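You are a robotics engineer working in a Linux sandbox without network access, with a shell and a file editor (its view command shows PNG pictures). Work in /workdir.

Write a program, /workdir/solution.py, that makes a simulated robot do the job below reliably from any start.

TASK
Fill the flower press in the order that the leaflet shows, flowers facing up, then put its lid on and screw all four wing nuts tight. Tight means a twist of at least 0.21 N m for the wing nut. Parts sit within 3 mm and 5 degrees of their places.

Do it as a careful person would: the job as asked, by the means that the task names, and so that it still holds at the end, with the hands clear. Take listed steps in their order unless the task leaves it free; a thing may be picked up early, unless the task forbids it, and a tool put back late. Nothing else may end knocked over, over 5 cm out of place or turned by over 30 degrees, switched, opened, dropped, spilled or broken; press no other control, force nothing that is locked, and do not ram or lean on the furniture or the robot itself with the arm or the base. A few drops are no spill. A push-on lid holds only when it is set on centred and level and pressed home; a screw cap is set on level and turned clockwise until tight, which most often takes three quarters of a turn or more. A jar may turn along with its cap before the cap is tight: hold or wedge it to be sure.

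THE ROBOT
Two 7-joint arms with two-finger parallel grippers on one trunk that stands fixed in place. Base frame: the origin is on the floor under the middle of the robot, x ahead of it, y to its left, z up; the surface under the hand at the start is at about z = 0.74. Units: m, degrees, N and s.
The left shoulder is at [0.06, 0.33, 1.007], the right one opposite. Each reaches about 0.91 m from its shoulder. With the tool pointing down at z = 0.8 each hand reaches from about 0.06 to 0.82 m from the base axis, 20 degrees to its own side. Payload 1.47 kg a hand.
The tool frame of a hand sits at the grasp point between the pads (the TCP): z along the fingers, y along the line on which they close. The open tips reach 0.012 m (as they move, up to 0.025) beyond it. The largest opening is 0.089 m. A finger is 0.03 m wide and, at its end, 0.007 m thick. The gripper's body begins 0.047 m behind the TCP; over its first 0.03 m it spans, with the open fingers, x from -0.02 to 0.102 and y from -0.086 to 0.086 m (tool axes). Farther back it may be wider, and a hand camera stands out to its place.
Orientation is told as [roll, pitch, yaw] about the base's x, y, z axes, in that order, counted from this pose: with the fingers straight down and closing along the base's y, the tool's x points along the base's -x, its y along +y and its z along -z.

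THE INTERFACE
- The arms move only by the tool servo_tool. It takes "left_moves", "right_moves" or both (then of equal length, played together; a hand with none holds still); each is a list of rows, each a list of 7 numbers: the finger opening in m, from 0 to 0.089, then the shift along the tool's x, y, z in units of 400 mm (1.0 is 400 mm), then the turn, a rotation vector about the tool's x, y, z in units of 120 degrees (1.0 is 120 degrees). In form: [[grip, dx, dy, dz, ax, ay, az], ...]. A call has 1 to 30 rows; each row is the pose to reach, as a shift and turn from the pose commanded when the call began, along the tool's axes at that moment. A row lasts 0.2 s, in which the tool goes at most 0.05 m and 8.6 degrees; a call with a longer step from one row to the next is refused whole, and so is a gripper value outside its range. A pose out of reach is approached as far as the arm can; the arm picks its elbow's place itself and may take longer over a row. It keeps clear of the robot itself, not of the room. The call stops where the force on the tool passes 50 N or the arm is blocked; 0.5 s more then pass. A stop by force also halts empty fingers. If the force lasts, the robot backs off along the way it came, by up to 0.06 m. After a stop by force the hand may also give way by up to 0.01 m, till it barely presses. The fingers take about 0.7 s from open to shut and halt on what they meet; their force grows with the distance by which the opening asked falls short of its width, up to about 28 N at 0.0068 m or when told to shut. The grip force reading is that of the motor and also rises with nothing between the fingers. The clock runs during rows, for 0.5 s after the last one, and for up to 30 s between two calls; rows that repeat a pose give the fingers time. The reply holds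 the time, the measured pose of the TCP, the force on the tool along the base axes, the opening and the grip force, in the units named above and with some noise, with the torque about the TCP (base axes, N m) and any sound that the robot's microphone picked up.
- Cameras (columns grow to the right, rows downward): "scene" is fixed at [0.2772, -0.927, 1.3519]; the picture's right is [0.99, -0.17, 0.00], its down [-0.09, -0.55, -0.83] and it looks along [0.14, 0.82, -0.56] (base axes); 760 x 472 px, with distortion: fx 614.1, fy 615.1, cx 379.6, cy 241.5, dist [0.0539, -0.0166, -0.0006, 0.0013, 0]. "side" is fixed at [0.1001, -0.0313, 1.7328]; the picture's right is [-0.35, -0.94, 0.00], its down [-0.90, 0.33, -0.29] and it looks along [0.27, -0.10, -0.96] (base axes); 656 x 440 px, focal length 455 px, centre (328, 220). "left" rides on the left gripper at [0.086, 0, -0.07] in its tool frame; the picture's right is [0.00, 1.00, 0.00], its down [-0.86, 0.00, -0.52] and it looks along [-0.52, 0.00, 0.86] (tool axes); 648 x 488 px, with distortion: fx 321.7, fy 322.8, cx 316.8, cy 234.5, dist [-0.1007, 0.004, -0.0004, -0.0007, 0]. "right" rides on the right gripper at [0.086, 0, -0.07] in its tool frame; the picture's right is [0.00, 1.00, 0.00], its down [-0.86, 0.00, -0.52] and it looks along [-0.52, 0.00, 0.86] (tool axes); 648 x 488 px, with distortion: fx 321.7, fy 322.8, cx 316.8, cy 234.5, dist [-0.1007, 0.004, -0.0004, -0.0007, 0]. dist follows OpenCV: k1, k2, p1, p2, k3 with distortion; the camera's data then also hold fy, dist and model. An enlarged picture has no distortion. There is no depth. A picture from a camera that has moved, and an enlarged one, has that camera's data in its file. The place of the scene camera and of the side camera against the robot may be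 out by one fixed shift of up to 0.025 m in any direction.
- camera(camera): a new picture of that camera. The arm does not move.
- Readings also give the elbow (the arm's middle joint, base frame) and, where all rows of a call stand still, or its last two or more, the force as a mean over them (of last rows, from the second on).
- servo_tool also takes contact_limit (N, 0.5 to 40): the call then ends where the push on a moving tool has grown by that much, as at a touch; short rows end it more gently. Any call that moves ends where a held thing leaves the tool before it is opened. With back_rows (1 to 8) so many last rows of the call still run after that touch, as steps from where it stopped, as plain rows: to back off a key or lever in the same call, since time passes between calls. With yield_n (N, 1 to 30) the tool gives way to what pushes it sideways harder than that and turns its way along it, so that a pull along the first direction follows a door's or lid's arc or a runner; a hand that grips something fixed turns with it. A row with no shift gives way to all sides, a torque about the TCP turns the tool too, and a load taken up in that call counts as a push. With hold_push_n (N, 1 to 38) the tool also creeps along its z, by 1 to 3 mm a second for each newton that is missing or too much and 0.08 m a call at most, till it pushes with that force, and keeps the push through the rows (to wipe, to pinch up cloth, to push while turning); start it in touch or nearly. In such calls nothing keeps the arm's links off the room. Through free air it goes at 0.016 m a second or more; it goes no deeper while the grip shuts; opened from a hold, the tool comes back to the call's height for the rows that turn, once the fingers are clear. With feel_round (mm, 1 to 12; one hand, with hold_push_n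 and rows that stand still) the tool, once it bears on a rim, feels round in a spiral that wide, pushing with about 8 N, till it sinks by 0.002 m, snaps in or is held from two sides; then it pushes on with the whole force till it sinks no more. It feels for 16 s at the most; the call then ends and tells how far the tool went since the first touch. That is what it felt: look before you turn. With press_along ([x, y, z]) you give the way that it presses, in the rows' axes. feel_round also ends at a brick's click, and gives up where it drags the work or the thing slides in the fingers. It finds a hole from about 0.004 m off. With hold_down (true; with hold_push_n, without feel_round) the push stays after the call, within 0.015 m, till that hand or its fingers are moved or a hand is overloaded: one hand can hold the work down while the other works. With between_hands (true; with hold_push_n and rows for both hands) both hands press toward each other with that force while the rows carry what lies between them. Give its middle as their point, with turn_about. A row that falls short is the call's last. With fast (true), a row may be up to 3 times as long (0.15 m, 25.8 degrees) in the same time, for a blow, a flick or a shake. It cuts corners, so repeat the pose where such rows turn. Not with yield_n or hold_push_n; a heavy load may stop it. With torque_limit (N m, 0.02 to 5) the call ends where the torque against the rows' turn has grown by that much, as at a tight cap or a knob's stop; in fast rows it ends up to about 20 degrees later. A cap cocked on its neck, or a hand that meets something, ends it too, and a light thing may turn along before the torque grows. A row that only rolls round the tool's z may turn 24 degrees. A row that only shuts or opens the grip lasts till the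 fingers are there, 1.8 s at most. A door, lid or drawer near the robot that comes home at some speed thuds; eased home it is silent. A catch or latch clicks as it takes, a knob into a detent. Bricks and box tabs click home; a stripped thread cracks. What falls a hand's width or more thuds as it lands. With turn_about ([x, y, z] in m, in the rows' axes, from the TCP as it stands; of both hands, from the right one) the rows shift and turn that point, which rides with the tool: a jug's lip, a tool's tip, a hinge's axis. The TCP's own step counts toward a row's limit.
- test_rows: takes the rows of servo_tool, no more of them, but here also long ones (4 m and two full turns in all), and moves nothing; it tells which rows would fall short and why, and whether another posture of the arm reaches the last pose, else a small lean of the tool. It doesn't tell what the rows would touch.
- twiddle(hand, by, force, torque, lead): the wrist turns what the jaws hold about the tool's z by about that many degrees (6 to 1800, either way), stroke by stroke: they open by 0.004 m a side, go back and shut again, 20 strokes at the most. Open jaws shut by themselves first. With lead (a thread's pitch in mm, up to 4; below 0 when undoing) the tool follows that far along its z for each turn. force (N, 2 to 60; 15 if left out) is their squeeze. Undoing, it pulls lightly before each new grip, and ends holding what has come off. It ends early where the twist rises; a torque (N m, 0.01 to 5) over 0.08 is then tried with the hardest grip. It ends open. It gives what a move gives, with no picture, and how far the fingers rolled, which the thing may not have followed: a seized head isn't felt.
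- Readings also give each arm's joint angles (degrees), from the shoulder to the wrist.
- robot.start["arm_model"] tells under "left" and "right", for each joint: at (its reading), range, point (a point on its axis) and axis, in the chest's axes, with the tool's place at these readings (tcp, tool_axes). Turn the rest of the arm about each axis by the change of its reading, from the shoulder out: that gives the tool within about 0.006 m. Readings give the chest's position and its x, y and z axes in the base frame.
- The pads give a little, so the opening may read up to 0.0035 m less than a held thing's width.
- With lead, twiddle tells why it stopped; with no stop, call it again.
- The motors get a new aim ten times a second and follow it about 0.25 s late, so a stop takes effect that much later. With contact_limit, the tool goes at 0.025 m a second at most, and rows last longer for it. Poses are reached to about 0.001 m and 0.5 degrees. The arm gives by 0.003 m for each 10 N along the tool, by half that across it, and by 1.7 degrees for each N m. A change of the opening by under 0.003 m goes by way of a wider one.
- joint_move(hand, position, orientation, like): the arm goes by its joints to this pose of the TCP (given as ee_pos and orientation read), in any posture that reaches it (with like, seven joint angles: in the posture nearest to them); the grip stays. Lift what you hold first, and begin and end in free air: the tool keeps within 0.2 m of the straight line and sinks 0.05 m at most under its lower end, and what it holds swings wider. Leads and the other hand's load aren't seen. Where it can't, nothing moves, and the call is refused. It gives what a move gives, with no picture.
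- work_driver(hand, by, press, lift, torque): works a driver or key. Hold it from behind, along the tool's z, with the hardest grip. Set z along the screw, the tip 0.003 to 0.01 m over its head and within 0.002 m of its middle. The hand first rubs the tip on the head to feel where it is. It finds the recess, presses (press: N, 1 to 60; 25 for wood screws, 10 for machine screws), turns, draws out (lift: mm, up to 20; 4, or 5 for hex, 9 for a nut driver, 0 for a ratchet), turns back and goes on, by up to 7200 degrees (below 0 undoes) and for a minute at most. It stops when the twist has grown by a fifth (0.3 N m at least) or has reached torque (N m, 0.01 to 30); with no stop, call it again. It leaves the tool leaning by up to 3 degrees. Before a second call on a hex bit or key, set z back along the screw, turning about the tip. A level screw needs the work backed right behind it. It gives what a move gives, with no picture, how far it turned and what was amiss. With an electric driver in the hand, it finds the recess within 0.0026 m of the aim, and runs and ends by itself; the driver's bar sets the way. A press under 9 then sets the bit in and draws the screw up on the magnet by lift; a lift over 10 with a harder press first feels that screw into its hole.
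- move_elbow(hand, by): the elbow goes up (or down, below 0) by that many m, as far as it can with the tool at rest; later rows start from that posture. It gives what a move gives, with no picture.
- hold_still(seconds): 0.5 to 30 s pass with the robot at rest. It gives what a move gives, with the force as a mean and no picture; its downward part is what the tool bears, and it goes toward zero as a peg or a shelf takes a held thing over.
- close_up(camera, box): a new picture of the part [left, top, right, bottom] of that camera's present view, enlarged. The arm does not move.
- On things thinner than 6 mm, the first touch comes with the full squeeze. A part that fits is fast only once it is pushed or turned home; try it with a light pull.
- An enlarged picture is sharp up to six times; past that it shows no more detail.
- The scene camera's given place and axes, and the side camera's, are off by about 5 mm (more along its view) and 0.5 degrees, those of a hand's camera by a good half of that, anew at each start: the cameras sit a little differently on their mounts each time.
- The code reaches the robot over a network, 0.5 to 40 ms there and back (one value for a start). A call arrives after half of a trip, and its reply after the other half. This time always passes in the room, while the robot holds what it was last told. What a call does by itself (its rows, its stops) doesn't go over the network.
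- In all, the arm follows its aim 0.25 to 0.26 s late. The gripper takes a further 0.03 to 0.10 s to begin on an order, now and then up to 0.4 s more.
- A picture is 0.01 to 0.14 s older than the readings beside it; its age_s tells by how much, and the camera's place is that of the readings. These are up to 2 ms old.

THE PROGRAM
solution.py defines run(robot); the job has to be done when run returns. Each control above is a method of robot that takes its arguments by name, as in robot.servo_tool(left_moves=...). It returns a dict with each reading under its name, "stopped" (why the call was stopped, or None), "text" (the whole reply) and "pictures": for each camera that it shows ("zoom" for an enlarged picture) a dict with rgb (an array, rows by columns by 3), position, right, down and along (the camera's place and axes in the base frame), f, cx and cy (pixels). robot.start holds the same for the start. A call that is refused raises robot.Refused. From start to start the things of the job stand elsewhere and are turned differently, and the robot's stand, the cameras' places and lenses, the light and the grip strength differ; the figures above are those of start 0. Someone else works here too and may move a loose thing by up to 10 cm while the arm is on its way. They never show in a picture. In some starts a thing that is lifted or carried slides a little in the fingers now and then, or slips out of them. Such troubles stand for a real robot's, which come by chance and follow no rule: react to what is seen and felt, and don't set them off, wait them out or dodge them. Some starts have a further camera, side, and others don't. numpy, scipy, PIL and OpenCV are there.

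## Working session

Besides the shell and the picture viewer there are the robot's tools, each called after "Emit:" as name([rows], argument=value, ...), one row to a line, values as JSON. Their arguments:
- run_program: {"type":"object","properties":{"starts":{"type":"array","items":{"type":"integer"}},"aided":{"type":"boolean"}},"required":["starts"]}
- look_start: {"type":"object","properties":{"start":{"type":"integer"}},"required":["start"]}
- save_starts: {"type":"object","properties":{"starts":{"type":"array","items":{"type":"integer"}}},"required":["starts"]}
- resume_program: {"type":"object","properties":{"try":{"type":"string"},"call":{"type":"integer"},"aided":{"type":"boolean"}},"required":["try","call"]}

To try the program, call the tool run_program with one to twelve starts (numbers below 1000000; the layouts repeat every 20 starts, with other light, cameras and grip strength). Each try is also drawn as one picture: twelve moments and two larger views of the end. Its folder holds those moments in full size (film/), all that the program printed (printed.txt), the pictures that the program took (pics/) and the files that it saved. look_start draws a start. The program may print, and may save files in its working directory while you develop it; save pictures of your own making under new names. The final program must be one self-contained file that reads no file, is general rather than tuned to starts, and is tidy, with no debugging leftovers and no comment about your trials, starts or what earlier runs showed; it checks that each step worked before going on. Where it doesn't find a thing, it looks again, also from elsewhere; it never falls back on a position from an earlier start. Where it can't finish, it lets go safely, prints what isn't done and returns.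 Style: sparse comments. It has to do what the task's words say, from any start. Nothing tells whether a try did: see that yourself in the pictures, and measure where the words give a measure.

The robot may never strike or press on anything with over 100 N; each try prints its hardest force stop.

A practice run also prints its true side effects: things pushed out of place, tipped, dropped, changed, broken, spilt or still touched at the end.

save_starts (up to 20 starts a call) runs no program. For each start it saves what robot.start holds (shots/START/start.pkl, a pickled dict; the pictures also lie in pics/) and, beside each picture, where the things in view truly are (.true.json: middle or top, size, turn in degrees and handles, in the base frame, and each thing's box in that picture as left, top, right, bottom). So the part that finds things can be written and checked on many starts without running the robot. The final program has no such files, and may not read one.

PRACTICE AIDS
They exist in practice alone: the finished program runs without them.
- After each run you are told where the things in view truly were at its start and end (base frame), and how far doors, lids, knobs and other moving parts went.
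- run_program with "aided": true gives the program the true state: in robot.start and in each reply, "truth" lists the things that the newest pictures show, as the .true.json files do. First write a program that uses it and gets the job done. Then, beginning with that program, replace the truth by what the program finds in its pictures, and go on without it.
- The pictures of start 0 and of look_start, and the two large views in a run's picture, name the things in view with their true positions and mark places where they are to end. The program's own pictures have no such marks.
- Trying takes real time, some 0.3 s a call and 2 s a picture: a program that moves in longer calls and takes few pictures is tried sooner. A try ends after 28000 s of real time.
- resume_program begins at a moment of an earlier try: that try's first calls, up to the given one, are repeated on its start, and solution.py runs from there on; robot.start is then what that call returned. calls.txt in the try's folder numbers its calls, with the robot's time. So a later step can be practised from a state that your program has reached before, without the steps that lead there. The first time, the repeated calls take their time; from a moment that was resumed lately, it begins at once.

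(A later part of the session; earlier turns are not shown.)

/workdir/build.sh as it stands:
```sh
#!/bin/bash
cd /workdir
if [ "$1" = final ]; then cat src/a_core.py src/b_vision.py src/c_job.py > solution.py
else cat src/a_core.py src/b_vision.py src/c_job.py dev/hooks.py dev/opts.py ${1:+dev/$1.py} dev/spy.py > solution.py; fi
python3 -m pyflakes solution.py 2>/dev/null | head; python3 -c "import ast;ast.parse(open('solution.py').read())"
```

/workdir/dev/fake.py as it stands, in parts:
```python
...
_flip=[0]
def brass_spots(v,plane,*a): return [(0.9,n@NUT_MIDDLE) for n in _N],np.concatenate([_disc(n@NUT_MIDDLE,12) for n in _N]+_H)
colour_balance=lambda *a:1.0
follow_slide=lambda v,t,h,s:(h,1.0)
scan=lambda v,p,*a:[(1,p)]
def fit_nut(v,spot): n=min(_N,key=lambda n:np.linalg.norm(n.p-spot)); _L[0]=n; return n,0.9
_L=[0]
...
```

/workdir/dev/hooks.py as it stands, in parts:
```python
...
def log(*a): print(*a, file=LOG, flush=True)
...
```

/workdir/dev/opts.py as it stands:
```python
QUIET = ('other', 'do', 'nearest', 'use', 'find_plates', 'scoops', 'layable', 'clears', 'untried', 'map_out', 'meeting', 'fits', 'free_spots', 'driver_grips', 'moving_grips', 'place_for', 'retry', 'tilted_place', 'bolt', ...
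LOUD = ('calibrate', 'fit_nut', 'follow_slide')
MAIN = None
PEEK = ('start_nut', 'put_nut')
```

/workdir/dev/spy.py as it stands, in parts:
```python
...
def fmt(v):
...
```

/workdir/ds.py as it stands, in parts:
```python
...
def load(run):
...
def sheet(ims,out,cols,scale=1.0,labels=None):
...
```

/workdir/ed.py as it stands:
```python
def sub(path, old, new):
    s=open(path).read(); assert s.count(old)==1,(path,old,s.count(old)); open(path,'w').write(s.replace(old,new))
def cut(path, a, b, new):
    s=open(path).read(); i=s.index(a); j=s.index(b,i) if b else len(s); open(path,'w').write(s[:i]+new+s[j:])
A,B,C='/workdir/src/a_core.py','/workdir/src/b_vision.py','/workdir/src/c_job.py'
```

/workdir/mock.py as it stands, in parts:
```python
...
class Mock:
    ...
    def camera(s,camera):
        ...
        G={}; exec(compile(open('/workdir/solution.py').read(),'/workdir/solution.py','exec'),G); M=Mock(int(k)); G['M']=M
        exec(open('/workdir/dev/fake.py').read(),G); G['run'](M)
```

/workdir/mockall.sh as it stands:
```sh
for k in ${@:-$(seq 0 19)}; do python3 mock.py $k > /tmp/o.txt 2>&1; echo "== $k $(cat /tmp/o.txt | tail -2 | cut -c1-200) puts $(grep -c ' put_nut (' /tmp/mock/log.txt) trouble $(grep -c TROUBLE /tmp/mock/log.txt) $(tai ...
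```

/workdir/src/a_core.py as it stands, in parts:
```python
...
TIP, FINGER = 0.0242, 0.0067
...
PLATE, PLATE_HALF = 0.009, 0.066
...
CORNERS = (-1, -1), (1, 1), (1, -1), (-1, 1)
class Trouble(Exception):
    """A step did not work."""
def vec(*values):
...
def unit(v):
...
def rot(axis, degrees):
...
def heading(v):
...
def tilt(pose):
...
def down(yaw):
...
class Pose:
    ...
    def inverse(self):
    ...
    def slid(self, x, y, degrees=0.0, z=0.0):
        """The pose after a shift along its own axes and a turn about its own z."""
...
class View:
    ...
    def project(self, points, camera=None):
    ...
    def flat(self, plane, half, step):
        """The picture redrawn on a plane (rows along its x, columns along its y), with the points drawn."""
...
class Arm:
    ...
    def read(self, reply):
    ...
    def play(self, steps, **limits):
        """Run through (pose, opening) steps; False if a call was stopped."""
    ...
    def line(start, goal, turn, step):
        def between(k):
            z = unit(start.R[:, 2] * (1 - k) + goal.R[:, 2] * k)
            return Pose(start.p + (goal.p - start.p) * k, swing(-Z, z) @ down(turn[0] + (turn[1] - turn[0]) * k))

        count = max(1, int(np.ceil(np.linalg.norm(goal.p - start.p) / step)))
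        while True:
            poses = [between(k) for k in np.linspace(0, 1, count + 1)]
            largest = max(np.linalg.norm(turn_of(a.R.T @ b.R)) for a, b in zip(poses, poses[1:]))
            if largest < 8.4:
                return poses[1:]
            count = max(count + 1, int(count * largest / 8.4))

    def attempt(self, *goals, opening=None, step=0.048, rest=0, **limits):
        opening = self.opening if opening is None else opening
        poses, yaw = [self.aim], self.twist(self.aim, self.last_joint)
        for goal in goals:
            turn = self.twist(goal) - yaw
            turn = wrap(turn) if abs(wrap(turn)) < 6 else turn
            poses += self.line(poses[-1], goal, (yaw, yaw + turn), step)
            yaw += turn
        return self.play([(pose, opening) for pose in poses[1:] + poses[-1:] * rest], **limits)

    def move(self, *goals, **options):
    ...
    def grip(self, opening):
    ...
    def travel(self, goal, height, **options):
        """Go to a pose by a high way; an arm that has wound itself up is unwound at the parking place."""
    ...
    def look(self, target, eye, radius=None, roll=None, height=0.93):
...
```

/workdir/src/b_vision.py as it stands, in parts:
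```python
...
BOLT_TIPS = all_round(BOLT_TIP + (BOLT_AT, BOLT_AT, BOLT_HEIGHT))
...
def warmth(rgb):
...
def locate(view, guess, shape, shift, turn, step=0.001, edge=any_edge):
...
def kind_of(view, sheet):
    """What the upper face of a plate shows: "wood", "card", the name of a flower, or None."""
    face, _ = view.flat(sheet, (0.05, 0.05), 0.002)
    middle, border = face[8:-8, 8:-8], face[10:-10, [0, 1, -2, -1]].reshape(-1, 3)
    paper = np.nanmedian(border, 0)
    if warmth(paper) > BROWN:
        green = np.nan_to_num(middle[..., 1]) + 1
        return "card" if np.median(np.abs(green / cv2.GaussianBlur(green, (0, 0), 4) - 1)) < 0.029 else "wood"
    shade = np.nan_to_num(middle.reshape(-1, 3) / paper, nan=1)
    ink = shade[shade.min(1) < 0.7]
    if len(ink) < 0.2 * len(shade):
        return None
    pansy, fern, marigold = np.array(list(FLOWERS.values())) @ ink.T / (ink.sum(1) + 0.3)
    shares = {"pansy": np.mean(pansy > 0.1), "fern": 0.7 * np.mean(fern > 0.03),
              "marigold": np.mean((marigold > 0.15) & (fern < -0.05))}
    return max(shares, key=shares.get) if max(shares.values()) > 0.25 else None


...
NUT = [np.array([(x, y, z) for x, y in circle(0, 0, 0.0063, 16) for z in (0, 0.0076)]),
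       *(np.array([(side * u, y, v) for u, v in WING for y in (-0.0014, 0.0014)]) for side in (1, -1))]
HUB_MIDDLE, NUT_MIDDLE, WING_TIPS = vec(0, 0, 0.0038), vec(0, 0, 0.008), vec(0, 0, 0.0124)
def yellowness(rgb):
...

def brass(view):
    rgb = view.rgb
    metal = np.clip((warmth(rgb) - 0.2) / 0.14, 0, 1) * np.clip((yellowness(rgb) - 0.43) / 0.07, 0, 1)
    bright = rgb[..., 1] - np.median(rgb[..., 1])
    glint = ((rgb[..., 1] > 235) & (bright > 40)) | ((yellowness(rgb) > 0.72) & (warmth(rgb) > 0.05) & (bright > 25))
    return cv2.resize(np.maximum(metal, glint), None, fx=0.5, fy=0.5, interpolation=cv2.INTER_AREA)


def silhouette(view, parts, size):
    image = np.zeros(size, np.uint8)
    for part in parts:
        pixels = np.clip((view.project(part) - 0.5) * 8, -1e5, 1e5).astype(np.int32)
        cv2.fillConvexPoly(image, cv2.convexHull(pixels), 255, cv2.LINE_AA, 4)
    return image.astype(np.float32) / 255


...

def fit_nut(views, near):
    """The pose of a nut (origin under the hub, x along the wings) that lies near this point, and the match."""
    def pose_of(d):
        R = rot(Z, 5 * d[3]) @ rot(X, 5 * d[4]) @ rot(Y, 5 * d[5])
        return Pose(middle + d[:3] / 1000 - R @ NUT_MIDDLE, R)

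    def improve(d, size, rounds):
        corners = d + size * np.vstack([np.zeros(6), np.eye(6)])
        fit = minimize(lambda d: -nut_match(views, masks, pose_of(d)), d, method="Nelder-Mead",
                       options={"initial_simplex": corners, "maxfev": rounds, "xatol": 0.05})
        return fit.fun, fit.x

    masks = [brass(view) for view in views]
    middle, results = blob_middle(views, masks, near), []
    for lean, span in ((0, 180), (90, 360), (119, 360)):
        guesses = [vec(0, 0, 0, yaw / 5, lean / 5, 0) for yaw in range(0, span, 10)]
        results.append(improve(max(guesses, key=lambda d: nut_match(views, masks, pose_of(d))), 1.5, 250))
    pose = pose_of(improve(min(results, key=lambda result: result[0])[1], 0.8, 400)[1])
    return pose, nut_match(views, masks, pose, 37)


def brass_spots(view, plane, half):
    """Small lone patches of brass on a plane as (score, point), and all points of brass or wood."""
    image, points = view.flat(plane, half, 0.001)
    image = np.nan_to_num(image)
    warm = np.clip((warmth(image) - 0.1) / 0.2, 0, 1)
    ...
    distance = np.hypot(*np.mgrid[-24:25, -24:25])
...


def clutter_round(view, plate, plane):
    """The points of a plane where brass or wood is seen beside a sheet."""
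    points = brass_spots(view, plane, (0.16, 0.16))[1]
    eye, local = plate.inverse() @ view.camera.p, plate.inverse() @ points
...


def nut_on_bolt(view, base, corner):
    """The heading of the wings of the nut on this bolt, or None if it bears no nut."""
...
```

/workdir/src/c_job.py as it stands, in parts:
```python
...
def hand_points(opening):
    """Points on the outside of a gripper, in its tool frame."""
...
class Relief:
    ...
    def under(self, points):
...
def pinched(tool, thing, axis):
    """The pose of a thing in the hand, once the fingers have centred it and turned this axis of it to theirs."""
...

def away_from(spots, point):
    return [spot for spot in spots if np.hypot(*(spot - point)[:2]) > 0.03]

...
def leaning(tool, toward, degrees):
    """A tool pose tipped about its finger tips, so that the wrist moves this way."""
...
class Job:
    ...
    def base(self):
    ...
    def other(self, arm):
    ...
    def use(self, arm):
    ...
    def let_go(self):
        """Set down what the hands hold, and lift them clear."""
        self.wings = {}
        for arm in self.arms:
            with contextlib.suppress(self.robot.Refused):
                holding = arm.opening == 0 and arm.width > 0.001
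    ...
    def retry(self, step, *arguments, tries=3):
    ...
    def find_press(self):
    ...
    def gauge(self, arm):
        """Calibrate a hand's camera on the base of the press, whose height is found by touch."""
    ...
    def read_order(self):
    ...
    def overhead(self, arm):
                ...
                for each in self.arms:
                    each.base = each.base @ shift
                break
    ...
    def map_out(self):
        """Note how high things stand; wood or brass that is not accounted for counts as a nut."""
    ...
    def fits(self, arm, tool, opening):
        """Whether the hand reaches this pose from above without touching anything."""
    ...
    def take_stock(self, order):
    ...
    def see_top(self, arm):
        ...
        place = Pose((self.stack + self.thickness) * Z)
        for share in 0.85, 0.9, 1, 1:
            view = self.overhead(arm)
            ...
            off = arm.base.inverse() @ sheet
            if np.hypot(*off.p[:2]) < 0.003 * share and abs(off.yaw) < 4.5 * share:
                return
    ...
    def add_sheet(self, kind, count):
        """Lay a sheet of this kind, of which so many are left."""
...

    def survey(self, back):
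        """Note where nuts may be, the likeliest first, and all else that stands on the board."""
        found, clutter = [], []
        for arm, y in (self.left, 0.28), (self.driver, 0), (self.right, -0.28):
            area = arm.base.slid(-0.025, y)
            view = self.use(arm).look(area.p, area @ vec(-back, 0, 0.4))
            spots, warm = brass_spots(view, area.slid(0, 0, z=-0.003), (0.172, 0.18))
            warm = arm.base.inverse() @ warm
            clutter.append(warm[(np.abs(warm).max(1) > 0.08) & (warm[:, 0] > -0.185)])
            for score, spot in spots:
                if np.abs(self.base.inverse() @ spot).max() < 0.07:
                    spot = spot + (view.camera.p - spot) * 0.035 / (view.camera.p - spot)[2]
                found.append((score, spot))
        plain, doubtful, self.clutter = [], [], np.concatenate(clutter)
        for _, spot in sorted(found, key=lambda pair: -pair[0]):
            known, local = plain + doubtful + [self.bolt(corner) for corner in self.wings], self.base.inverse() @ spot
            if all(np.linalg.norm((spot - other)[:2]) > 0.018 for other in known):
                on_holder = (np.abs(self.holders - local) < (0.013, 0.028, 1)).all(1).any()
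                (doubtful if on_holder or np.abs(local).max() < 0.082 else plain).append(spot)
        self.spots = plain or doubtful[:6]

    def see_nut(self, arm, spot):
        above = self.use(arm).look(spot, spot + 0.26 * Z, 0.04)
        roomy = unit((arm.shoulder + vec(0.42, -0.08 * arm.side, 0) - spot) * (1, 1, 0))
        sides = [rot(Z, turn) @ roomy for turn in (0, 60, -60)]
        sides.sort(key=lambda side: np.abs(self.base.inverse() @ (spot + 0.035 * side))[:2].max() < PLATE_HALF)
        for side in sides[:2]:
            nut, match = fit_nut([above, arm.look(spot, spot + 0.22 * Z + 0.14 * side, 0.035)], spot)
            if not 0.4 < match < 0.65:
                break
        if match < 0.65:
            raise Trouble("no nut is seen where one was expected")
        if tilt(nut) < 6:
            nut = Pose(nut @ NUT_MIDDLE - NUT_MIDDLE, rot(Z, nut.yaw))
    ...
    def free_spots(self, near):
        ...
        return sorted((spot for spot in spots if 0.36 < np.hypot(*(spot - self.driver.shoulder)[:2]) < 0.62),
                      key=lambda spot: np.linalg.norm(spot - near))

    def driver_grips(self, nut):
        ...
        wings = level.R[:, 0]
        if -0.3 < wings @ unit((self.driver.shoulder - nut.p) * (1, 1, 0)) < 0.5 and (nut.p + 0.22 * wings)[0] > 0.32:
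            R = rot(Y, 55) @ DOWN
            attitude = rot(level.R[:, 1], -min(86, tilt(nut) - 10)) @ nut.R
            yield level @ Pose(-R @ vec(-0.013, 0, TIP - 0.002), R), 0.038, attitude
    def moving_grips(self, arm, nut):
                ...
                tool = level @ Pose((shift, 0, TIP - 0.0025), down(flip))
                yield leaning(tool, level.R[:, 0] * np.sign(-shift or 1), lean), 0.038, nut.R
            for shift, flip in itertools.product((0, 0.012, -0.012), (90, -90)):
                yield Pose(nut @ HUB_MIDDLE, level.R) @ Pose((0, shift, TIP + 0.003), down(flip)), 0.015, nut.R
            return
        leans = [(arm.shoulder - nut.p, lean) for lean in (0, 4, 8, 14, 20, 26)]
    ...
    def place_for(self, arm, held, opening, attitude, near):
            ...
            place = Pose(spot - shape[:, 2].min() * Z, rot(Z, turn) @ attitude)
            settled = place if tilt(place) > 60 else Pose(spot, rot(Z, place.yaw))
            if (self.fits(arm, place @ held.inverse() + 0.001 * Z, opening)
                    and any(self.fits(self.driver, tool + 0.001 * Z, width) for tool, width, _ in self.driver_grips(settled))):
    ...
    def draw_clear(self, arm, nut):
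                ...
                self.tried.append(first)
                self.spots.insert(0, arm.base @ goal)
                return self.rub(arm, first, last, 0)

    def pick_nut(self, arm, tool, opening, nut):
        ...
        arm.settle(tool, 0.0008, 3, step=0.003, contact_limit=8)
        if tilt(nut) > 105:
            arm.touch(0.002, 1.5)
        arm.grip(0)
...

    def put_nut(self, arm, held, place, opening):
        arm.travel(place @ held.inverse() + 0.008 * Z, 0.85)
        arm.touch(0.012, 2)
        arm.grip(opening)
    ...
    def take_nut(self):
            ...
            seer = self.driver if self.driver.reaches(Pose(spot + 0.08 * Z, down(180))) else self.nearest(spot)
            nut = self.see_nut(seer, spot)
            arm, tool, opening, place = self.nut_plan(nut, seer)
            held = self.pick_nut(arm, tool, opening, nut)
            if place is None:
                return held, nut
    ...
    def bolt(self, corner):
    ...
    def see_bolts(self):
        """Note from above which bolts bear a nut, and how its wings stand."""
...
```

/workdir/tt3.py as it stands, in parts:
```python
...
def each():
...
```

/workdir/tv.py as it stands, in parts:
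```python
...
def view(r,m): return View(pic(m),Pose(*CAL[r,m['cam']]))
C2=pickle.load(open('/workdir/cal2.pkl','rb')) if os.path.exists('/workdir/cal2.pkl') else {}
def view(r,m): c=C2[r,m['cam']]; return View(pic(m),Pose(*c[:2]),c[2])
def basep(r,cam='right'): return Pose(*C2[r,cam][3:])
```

View /workdir/v/a.png

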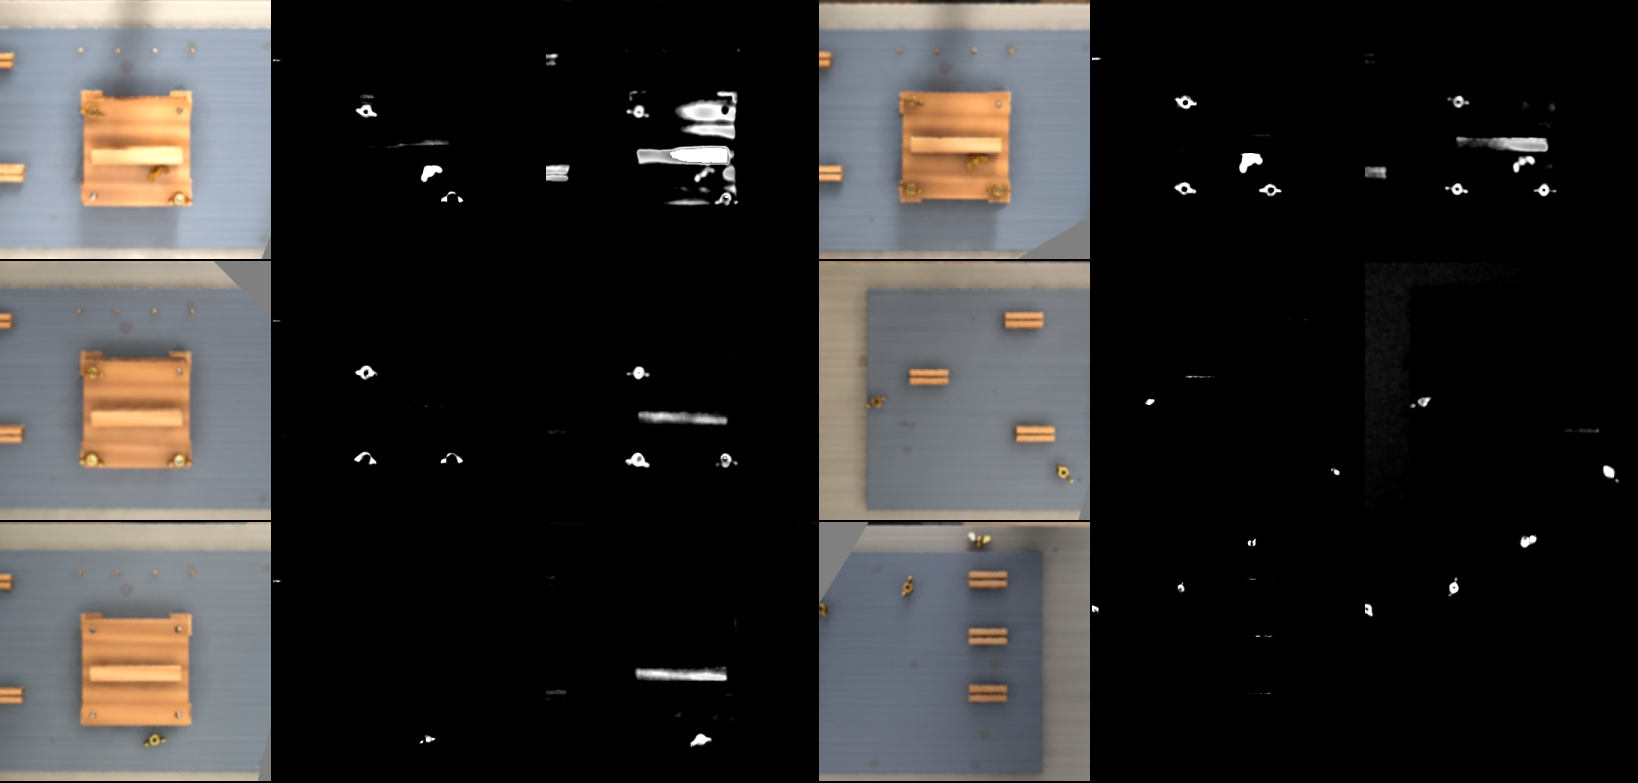

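```bash
cd /workdir; python3 - <<'E'
from ed import *
sub(C,"each.base = each.base @ shift","each.base = each.base.slid(*shift.p[:2], shift.yaw)")
sub(C,"for share in 0.85, 0.9, 1, 1:","for degrees in 2.3, 3, 3.7, 4.5:")
sub(C,"< 0.003 * share and abs(off.yaw) < 4.5 * share:","< 0.0028 and abs(off.yaw) < degrees:")
cut(B,"def brass(view):","def silhouette",'''def deep_brass(rgb):
    """How surely these colours are brass and not even wood, by their lack of blue."""
    return np.clip((0.56 - rgb[..., 2] / (rgb[..., 1] + 1)) / 0.08, 0, 1)


def any_brass(rgb):
    metal = np.clip((warmth(rgb) - 0.2) / 0.14, 0, 1) * np.clip((yellowness(rgb) - 0.43) / 0.07, 0, 1)
    bright = rgb[..., 1] - np.median(rgb[..., 1])
    glint = ((rgb[..., 1] > 235) & (bright > 40)) | ((yellowness(rgb) > 0.72) & (warmth(rgb) > 0.05) & (bright > 25))
    return np.maximum(metal, glint)


def distant_brass(rgb):
    glint = (yellowness(rgb) > 0.72) & (warmth(rgb) > 0.08)
    return np.maximum(np.clip((warmth(rgb) - 0.1) / 0.2, 0, 1) * np.clip((yellowness(rgb) - 0.46) / 0.08, 0, 1), glint)


''')
sub(B,"def fit_nut(views, near):","def fit_nut(views, near, brass):")
sub(B,"masks = [brass(view) for view in views]","masks = [cv2.resize(brass(view.rgb), None, fx=0.5, fy=0.5, interpolation=cv2.INTER_AREA) for view in views]")
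cut(B,"def brass_spots","def clutter_round",'''def brass_spots(view, plane, half, brass):
    """Small lone patches of brass on a plane, as (score, point)."""
    image, points = view.flat(plane, half, 0.001)
    distance = np.hypot(*np.mgrid[-24:25, -24:25])
    core, ring = (mask / mask.sum() for mask in (distance < 7.5, (distance > 17) & (distance < 24)))
    score = cv2.filter2D(np.nan_to_num(brass(image)), -1, core - 1.5 * ring, borderType=cv2.BORDER_CONSTANT)
    peaks = (score == ndimage.maximum_filter(score, 25)) & (score > 0.2)
    return list(zip(score[peaks], points[peaks]))


def warm_points(view, plane, half):
    """The points of a plane where brass or wood is seen."""
    image, points = view.flat(plane, half, 0.002)
    return points[warmth(image) > 0.28]


''')
sub(B,"points = brass_spots(view, plane, (0.16, 0.16))[1]","points = warm_points(view, plane, (0.16, 0.16))")
E
cat > tu6.py <<'E'
from tv import *
r='/workdir/runs/031_start201'; M=[m for m in load(r) if m['tag']=='see_nut' and m['n']>550]
ims=[]
p=vec(.65,-.058,.786)
ok=[m for m in M if (lambda u:(u>90).all() and (u<vec(560,400)).all())(view(r,m).project(p))]
print([m['n'] for m in ok])
import itertools
for a,b in itertools.combinations(ok,2):
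    V=[view(r,a),view(r,b)]
    if np.linalg.norm(V[0].camera.p-V[1].camera.p)<.1 or b['n']-a['n']>8: continue
    for br in deep_brass,any_brass:
        t=time.time(); n,s=fit_nut(V,p+(.004,.003,0),br); print(a['n'],b['n'],br.__name__,((n@NUT_MIDDLE)*1000).round(1),round(tilt(n)),round(s,2),round(time.time()-t,1))
    ims+=[V[0].rgb,255*deep_brass(V[0].rgb),V[1].rgb,255*deep_brass(V[1].rgb)]
sheet(ims,'v/a.png',4,.5)
E
python3 tu6.py
```

```text
[578, 586, 593, 637, 643]
578 586 deep_brass [648.3 -58.5 786.7] 122 0.85 2.7
578 586 any_brass [648.9 -58.4 787.3] 126 0.7 2.5
586 593 deep_brass [648.5 -59.1 787.3] 123 0.79 2.2
586 593 any_brass [649.  -58.6 787.7] 128 0.58 2.3
637 643 deep_brass [648.1 -58.4 786.2] 122 0.86 2.9
637 643 any_brass [648.7 -58.3 786.4] 125 0.72 2.7
```

View /workdir/v/a.png

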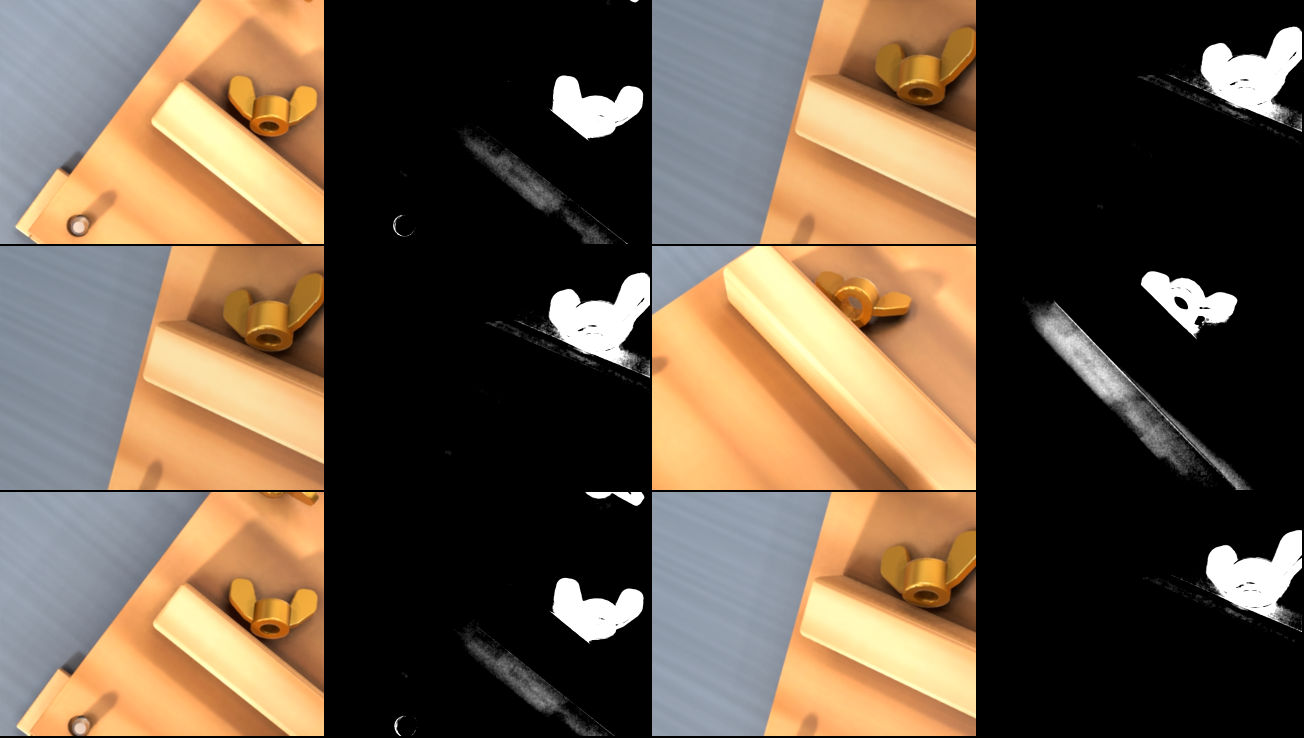

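```bash
cd /workdir; python3 - <<'E'
from ed import *
sub(B,"(0.56 - rgb","(0.55 - rgb")
cut(C,"    def survey(self, back):","    def see_nut",'''    def survey(self, back):
        """Note where nuts may be, and all else that stands on the board."""
        found, clutter = [], []
        for arm, y in (self.left, 0.28), (self.driver, 0), (self.right, -0.28):
            area, half = arm.base.slid(-0.025, y, z=-0.003), (0.172, 0.18)
            view = self.use(arm).look(area.p, area @ vec(-back, 0, 0.4))
            warm = arm.base.inverse() @ warm_points(view, area, half)
            clutter.append(warm[(np.abs(warm).max(1) > 0.08) & (warm[:, 0] > -0.185)])
            for brass in distant_brass, deep_brass:
                for score, spot in brass_spots(view, area, half, brass):
                    ray = view.camera.p - spot
                    on_lid = spot + ray * (self.stack + PLATE + 0.01) / ray[2]
                    if np.abs(arm.base.inverse() @ on_lid).max() < PLATE_HALF:
                        spot = on_lid
                    local = arm.base.inverse() @ spot
                    on_wood = np.abs(local).max() < 0.082 or (np.abs(self.holders - local) < (0.013, 0.028, 1)).all(1).any()
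                    found.append((on_wood and brass is distant_brass, -score, spot))
        plain, doubtful, self.clutter = [], [], np.concatenate(clutter)
        for in_doubt, _, spot in sorted(found, key=lambda entry: entry[:2]):
            known = plain + doubtful + [self.bolt(corner) for corner in self.wings]
            if all(np.linalg.norm((spot - other)[:2]) > 0.018 for other in known):
                (doubtful if in_doubt else plain).append(spot)
        self.spots = plain or doubtful[:2]

''')
sub(C,'''            nut, match = fit_nut([above, arm.look(spot, spot + 0.22 * Z + 0.14 * side, 0.035)], spot)
''','''            views = [above, arm.look(spot, spot + 0.22 * Z + 0.14 * side, 0.035)]
            nut, match = max((fit_nut(views, spot, brass) for brass in (any_brass, deep_brass)), key=lambda fit: fit[1])
''')
sub(C,'''def away_from(''','''def on_wing_tips(nut):
    """Whether a nut rests on its hub and both wing tips; one that lies on its hub alone rolls when pinched."""
    return tilt(nut) > 108 and abs(nut.R[2, 0]) < 0.2


def away_from(''')
sub(C,'''        if -0.3 < wings @ unit((self.driver.shoulder - nut.p) * (1, 1, 0)) < 0.5 and (nut.p + 0.22 * wings)[0] > 0.32:
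''','''        handy = -0.3 < wings @ unit((self.driver.shoulder - nut.p) * (1, 1, 0)) < 0.5 and (nut.p + 0.22 * wings)[0] > 0.32
        if handy and on_wing_tips(nut):
''')
sub(C,"attitude = rot(level.R[:, 1], -min(86, tilt(nut) - 10)) @ nut.R","attitude = rot(level.R[:, 1], -86) @ nut.R")
sub(C,'''                yield leaning(tool, level.R[:, 0] * np.sign(-shift or 1), lean), 0.038, nut.R
            for shift, flip in itertools.product((0, 0.012, -0.012), (90, -90)):
                yield Pose(nut @ HUB_MIDDLE, level.R) @ Pose((0, shift, TIP + 0.003), down(flip)), 0.015, nut.R
''','''                if on_wing_tips(nut):
                    yield leaning(tool, level.R[:, 0] * np.sign(-shift or 1), lean), 0.038, nut.R
            attitude = rot(level.R[:, 1], 120 - tilt(nut)) @ nut.R
            for shift, flip in itertools.product((0, 0.012, -0.012), (90, -90)):
                yield Pose(nut @ HUB_MIDDLE, level.R) @ Pose((0, shift, TIP + 0.003), down(flip)), 0.015, attitude
''')
sub(C,"        if tilt(nut) > 105:\n","        if on_wing_tips(nut) and opening > 0.03:\n")
sub(C,"key=lambda spot: np.linalg.norm(spot - near))","key=lambda spot: np.linalg.norm(spot - near) + 3 * max(0, self.base.p[0] - 0.07 - spot[0]))")
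sub(C,'''    def put_nut(self, arm, held, place, opening):
        arm.travel(place @ held.inverse() + 0.008 * Z, 0.85)
''','''    def headroom(self, arm, held, goal):
        """The height at which a hand with a nut passes over all that stands on its way to a pose."""
        body = np.concatenate([hand_points(arm.width), held @ np.concatenate(NUT)])
        heights = []
        for pose in arm.way([goal], 0.005):
            points = arm.base.inverse() @ pose @ body
            heights.append(pose.p[2] + (self.relief.under(points) - points[:, 2]).max())
        return max(heights) + 0.02

    def put_nut(self, arm, held, place, opening):
        above = place @ held.inverse() + 0.008 * Z
        arm.travel(above, self.headroom(arm, held, above))
''')
sub(A,'''    def attempt(self, *goals, opening=None, step=0.048, rest=0, **limits):
        opening = self.opening if opening is None else opening
        poses, yaw''','''    def way(self, goals, step):
        poses, yaw''')
sub(A,'''        return self.play([(pose, opening) for pose in poses[1:] + poses[-1:] * rest], **limits)
''','''        return poses[1:]

    def attempt(self, *goals, opening=None, step=0.048, rest=0, **limits):
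        opening, poses = self.opening if opening is None else opening, self.way(goals, step)
        return self.play([(pose, opening) for pose in poses + poses[-1:] * rest], **limits)
''')
sub('dev/fake.py','''def brass_spots(v,plane,*a): return [(0.9,n@NUT_MIDDLE) for n in _N],np.concatenate(''','''def brass_spots(v,plane,*a): return [(0.9,n@NUT_MIDDLE) for n in _N]
def warm_points(*a): return np.concatenate(''')
sub('dev/fake.py',"def fit_nut(v,spot):","def fit_nut(v,spot,b):")
sub('dev/opts.py',"'upright', 'base'","'upright', 'base', 'sheet_grip'") if 'QUIET' in open('dev/opts.py').read() else None
E
grep -n "def attempt" -B12 -A5 src/a_core.py; sed -n '/def moving_grips/,/return$/p' src/c_job.py
```

```text
215-                return poses[1:]
216-            count = max(count + 1, int(count * largest / 8.4))
217-
218-    def way(self, goals, step):
219-        poses, yaw = [self.aim], self.twist(self.aim, self.last_joint)
220-        for goal in goals:
221-            turn = self.twist(goal) - yaw
222-            turn = wrap(turn) if abs(wrap(turn)) < 6 else turn
223-            poses += self.line(poses[-1], goal, (yaw, yaw + turn), step)
224-            yaw += turn
225-        return poses[1:]
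226-
227:    def attempt(self, *goals, opening=None, step=0.048, rest=0, **limits):
228-        opening, poses = self.opening if opening is None else opening, self.way(goals, step)
229-        return self.play([(pose, opening) for pose in poses + poses[-1:] * rest], **limits)
230-
231-    def move(self, *goals, **options):
232-        if not self.attempt(*goals, **options):
    def moving_grips(self, arm, nut):
        """Grips that only serve to take a nut to a better place."""
        if tilt(nut) > 45:
            level = Pose(nut @ WING_TIPS, rot(Z, heading(nut.R[:, 2])))
            for lean, shift, flip in itertools.product((0, 15, 25), (0, 0.01, -0.01), (0, 180)):
                tool = level @ Pose((shift, 0, TIP - 0.0025), down(flip))
                if on_wing_tips(nut):
                    yield leaning(tool, level.R[:, 0] * np.sign(-shift or 1), lean), 0.038, nut.R
            attitude = rot(level.R[:, 1], 120 - tilt(nut)) @ nut.R
            for shift, flip in itertools.product((0, 0.012, -0.012), (90, -90)):
                yield Pose(nut @ HUB_MIDDLE, level.R) @ Pose((0, shift, TIP + 0.003), down(flip)), 0.015, attitude
            return
```

```bash
cd /workdir; python3 - <<'E'
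from ed import *
sub(C,'''        self.wings = {}
        for arm in self.arms:
            with contextlib''','''        self.wings, self.spots = {}, []
        for arm in self.arms:
            with contextlib''')
sub(C,'''                    found.append((on_wood and brass is distant_brass, -score, spot))
''','''                    found.append((on_wood and brass is distant_brass, -score - on_wood, spot))
''')
sub(C,'''        """Note where nuts may be, and all else that stands on the board."""''','''        """Note where nuts may be, those on the press first, and all else that stands on the board."""''')
sub(C,'''            raise Trouble("no nut is seen where one was expected")
''','''            return None
''')
sub(C,'''    def see_nut(self, arm, spot):
''','''    def see_nut(self, arm, spot):
        """The pose of the nut near this spot, or None."""
''')
sub(C,'''            nut = self.see_nut(seer, spot)
''','''            nut = self.see_nut(seer, spot)
            if nut is None:
                continue
''')
sub(C,'''                self.spots.insert(0, arm.base @ goal)
''','')
sub(C,'''            settled = place if tilt(place) > 60 else Pose(spot, rot(Z, place.yaw))
''','''            lying = Pose(place.p, rot(Z, heading(place.R[:, 2]) + 90) @ rot(X, 120))
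            settled = lying if tilt(place) > 60 else Pose(spot, rot(Z, place.yaw))
''')
cut(C,'''            for lean, shift, flip in itertools.product((0, 15, 25)''','''            attitude = rot(level.R[:, 1], 120''','''            if on_wing_tips(nut):
                for lean, shift, flip in itertools.product((0, 15, 25), (0, 0.01, -0.01), (0, 180)):
                    tool = level @ Pose((shift, 0, TIP - 0.0025), down(flip))
                    yield leaning(tool, level.R[:, 0] * np.sign(-shift or 1), lean), 0.038, nut.R
''')
E
sed -i "s/'upright', 'base')/'upright', 'base', 'sheet_grip')/" dev/hooks.py; ./build.sh && time bash mockall.sh 1 6 7 8 9 14; grep "headroom\|put_nut (" /tmp/mock/log7.txt /tmp/mock/log8.txt /tmp/mock/log1.txt | cut -c1-220
```

```text
== 1  puts 3 trouble 0 END t954 real 7 calls 507
== 6  puts 0 trouble 0 END t848 real 6 calls 447
== 7  puts 2 trouble 0 END t884 real 7 calls 476
== 8  puts 2 trouble 0 END t896 real 5 calls 478
== 9  puts 2 trouble 0 END t900 real 5 calls 477
== 14  puts 2 trouble 0 END t872 real 5 calls 473
/tmp/mock/log7.txt:    #349 t666 headroom (right P(-0.0,0.0,27.2|-0.0,-127.3,127.3) P(442.0,136.0,789.3|143.6,46.7,12.5)) -> 0.8021
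/tmp/mock/log7.txt:   #353 t673 put_nut (right P(-0.0,0.0,27.2|-0.0,-127.3,127.3) P(450.0,125.0,757.7|43.9,-135.2,-78.1) 0.015) -> None
/tmp/mock/log7.txt:    #366 t690 headroom (right P(-0.2,0.0,26.5|-88.0,-88.0,55.0) P(462.6,119.4,784.3|-163.9,34.8,45.5)) -> 0.7995
/tmp/mock/log7.txt:   #370 t699 put_nut (right P(-0.2,0.0,26.5|-88.0,-88.0,55.0) P(450.0,125.0,753.7|21.2,-32.7,-110.4) 0.038) -> None
/tmp/mock/log8.txt:    #282 t523 headroom (right P(10.8,0.0,13.7|-47.5,-47.5,80.6) P(419.0,78.9,779.2|52.6,172.1,-0.0)) -> 0.7922
/tmp/mock/log8.txt:   #286 t533 put_nut (right P(10.8,0.0,13.7|-47.5,-47.5,80.6) P(410.0,85.0,757.5|107.9,57.4,33.8) 0.038) -> None
/tmp/mock/log8.txt:    #299 t549 headroom (right P(-0.2,0.0,26.5|-88.0,-88.0,55.0) P(398.5,92.7,784.3|43.8,143.3,-12.2)) -> 0.8003
/tmp/mock/log8.txt:   #303 t557 put_nut (right P(-0.2,0.0,26.5|-88.0,-88.0,55.0) P(410.0,85.0,753.7|30.3,16.1,54.4) 0.038) -> None
/tmp/mock/log1.txt:    #250 t456 headroom (left P(-0.0,-0.0,35.0|0.0,180.0,0.0) P(500.0,95.0,791.0|71.8,165.1,0.0)) -> 0.816
/tmp/mock/log1.txt:   #254 t463 put_nut (left P(-0.0,-0.0,35.0|0.0,180.0,0.0) P(500.0,95.0,748.0|0.0,0.0,-47.0) 0.011) -> None
/tmp/mock/log1.txt:    #306 t566 headroom (left P(-2.4,-0.0,34.7|-0.0,167.2,0.0) P(575.1,-202.7,790.3|172.0,-38.1,19.3)) -> 0.8525
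/tmp/mock/log1.txt:   #310 t574 put_nut (left P(-2.4,-0.0,34.7|-0.0,167.2,0.0) P(580.0,-205.0,748.0|0.0,0.0,155.0) 0.011) -> None
/tmp/mock/log1.txt:    #360 t678 headroom (right P(0.7,0.0,35.0|0.0,-176.3,-0.0) P(618.8,-206.0,790.9|-58.9,166.4,1.9)) -> 0.8229
/tmp/mock/log1.txt:   #364 t684 put_nut (right P(0.7,0.0,35.0|0.0,-176.3,-0.0) P(620.0,-205.0,748.0|0.0,0.0,39.0) 0.011) -> None
real	0m41.343s
user	0m40.259s
sys	0m1.799s
```

```bash
cd /workdir; cat > tu7.py <<'E'
from tv import *
exec(open('src/c_job.py').read())
# survey replay: recall / false spots
import re
class S: pass
tot=0
for r in sorted(glob.glob('/workdir/runs/028_*')+glob.glob('/workdir/runs/029_*')+glob.glob('/workdir/runs/031_*')):
    if (r,'right') not in C2: continue
    A=load(r); M=[m for m in A if m['tag']=='survey']
    for k in range(0,len(M)-2,3):
        j=Job.__new__(Job); j.left,j.right=S(),S(); j.driver=j.right; j.stack=.015
        for a,c in ((j.left,'left'),(j.right,'right')): a.base=basep(r,c)
        it=iter(M[k:k+3]); j.left.look=j.right.look=lambda *a: view(r,next(it)); j.use=lambda a:a
        j.holders=[vec(x,y,0) for x,y in [(-.12,.325),(-.045,.325),(.03,.325),(.0345,-.175),(-.0405,-.315),(-.1155,-.19)]]
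        ov=[m for m in A if m['tag']=='overhead' and m['n']<M[k]['n'] and m['cam']=='right'][-1]; v=view(r,ov)
        b=locate(v,basep(r),BOLT_TIPS,.008,2.5,.0005)[0]
        j.wings={c:0 for c in CORNERS if nut_on_bolt(v,b,c) is not None}
        j.survey(0); n=len(j.spots)+len(j.wings)
        if n!=4: print(r[-12:],M[k]['n'],len(j.wings),[tuple(int(x) for x in (j.base.inverse()@s)*1000) for s in j.spots])
        tot+=1
print(tot)
E
time python3 tu7.py
```

```text
028_start142 249 0 [(32, 337, -3), (122, -149, -3), (-175, -193, -3), (-181, -117, -3), (-115, 231, -3)]
028_start142 378 3 [(33, 334, -3), (-108, 215, -3)]
028_start145 404 4 [(31, 335, -3)]
028_start145 457 4 [(34, -168, -3), (4, -47, 31)]
028_start147 423 3 [(30, 328, -3), (-171, 248, -3)]
028_start147 634 3 [(-38, -326, -3), (-168, 246, -3)]
028_start150 378 4 [(-54, 15, 31), (2, -39, 31)]
028_start150 446 3 [(-56, 56, 31), (29, 328, -3)]
028_start151 271 0 [(31, 336, -3), (-99, 88, -3), (-51, -202, -3), (-177, -91, -3), (-153, 254, -3)]
028_start157 461 4 [(37, -162, -3), (37, -180, -3)]
029_start162 574 1 [(-41, -328, -3), (-174, -194, -3), (4, -123, -3), (-113, 231, -3)]
029_start164 408 0 [(34, 313, -3), (120, 277, -3), (-157, -291, -3), (131, -63, -3), (-53, -106, -3)]
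031_start201 267 0 [(29, 339, -4), (100, -64, -3), (-91, 392, -4), (-114, 121, -3), (128, 177, -4)]
031_start207 399 3 [(33, 331, -4), (-64, 186, -4)]
031_start208 438 3 [(-1, -38, 31), (0, 50, 31)]
031_start208 476 3 [(0, -43, 31), (1, 43, 31)]
031_start208 516 3 [(-2, -38, 31), (0, 50, 31)]
031_start208 566 3 [(0, -43, 31), (0, 50, 31)]
031_start210 239 0 [(30, 338, -3), (72, -115, -3), (-70, -154, -3), (-63, -98, -3), (-173, 81, -3), (-196, 446, -3)]
89
real	1m25.834s
user	1m24.737s
sys	0m2.143s
```

```bash
cd /workdir; python3 - <<'E'
from ed import *
sub(B,"return np.clip((0.55 - rgb[..., 2] / (rgb[..., 1] + 1)) / 0.08, 0, 1)","return ndimage.grey_opening(np.nan_to_num(np.clip((0.54 - rgb[..., 2] / (rgb[..., 1] + 1)) / 0.08, 0, 1)), 5)")
E
python3 tu7.py
```

```text
028_start145 404 4 [(4, -47, 31), (36, -170, -3)]
028_start145 457 4 [(34, -168, -3), (4, -47, 31)]
028_start150 378 4 [(-54, 15, 31), (2, -39, 31)]
028_start157 461 4 [(37, -162, -3), (37, -180, -3)]
031_start208 438 3 [(-1, -38, 31), (0, 50, 31)]
031_start208 476 3 [(0, -43, 31), (1, 43, 31)]
031_start208 516 3 [(-2, -38, 31), (0, 50, 31)]
031_start208 566 3 [(0, -43, 31), (0, 50, 31)]
031_start210 239 0 [(72, -115, -3), (-70, -154, -3), (-63, -98, -3), (-173, 81, -3), (-196, 446, -3)]
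89
```

```bash
cd /workdir; cat > dev/drop4.py <<'E'
# own practice: nuts let go over the lid, over holders, and laid on their side
_pk0 = Job.pick_nut
def pick_nut(job, arm, tool, opening, nut):
    r = _pk0(job, arm, tool, opening, nut); log('   PINCH tilt %.0f roll %.0f open %.3f lean %.0f w %.1f' % (tilt(nut), np.degrees(np.arcsin(nut.R[2, 0])), opening, 180 - tilt(tool), 1000 * arm.width)); return r
Job.pick_nut = pick_nut
def MAIN(robot):
    job = Job(robot); rng = np.random.default_rng(int(abs(sum(robot.start['left_ee_pos']) * 1e4)))
    job.find_press()
    for arm in job.driver, job.other(job.driver): job.gauge(arm)
    order = job.read_order(); job.take_stock(order)
    for k in range(6): job.add_sheet(order[k], order[k:].count(order[k]))
    job.retry(job.add_lid, tries=6)
    for corner, mode in zip(CORNERS, ('board', 'lid', 'holder', 'lid')):
        job.see_bolts(); held, origin = job.retry(job.take_nut, tries=10); arm = job.driver
        lean = 52
        if mode == 'board': p = vec(rng.uniform(-0.12, -0.03), rng.choice([-.105, .15]), 0.012)
        if mode == 'lid': p = vec(rng.choice([-1, 1]) * rng.uniform(0.015, 0.04), rng.uniform(-0.03, 0.03), 0.052); lean = rng.choice([20, 45, 45])
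        if mode == 'holder': p = job.holders[rng.integers(len(job.holders))] + vec(*rng.uniform(-0.02, 0.02, 2), 0.025)
        job.map_out()
        for k in range(200):
            spot = job.base @ p
            R = rot(Z, heading(spot - arm.shoulder) + rng.uniform(-90, 90)) @ rot(Y, -lean) @ down(90)
            tool = Pose(spot - R @ held.p, R)
            if job.fits(arm, tool + -0.003 * Z, 0.03): break
            if k % 20 == 19: p = p + 0.004 * Z
            if k == 100: p = vec(0.0345, -0.175, 0.025) + vec(*rng.uniform(-0.02, 0.02, 2), 0)
        try: arm.travel(tool, 0.88); arm.grip(0.03); arm.move(arm.aim + 0.08 * Z)
        except Trouble: job.let_go()
        log('DROP nut', mode, fmt(p)); job.spots = []
        _sv = Job.survey
        def survey(back):
            _sv(job, back); job.spots.sort(key=lambda s: np.linalg.norm(s - spot))
        job.survey = survey
        job.retry(job.seat_nut, corner, tries=10); del job.survey
        job.retry(job.run_down, corner, 360)
E
./build.sh drop4; python3 mock.py 3 2>&1 | tail -3; tail -3 /tmp/mock/log.txt | cut -c1-200; grep -c DROP /tmp/mock/log.txt
```

```text
        stroke 43 [ 527.  -182.   820.2] F [ 0.9 -0.6  0.9] Mz 0.4 q7 -22.184354968208403 w 8.0
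#487 t828 run_down ((-1 1) 360) -> None
END t828 real 8 calls 487
4
```

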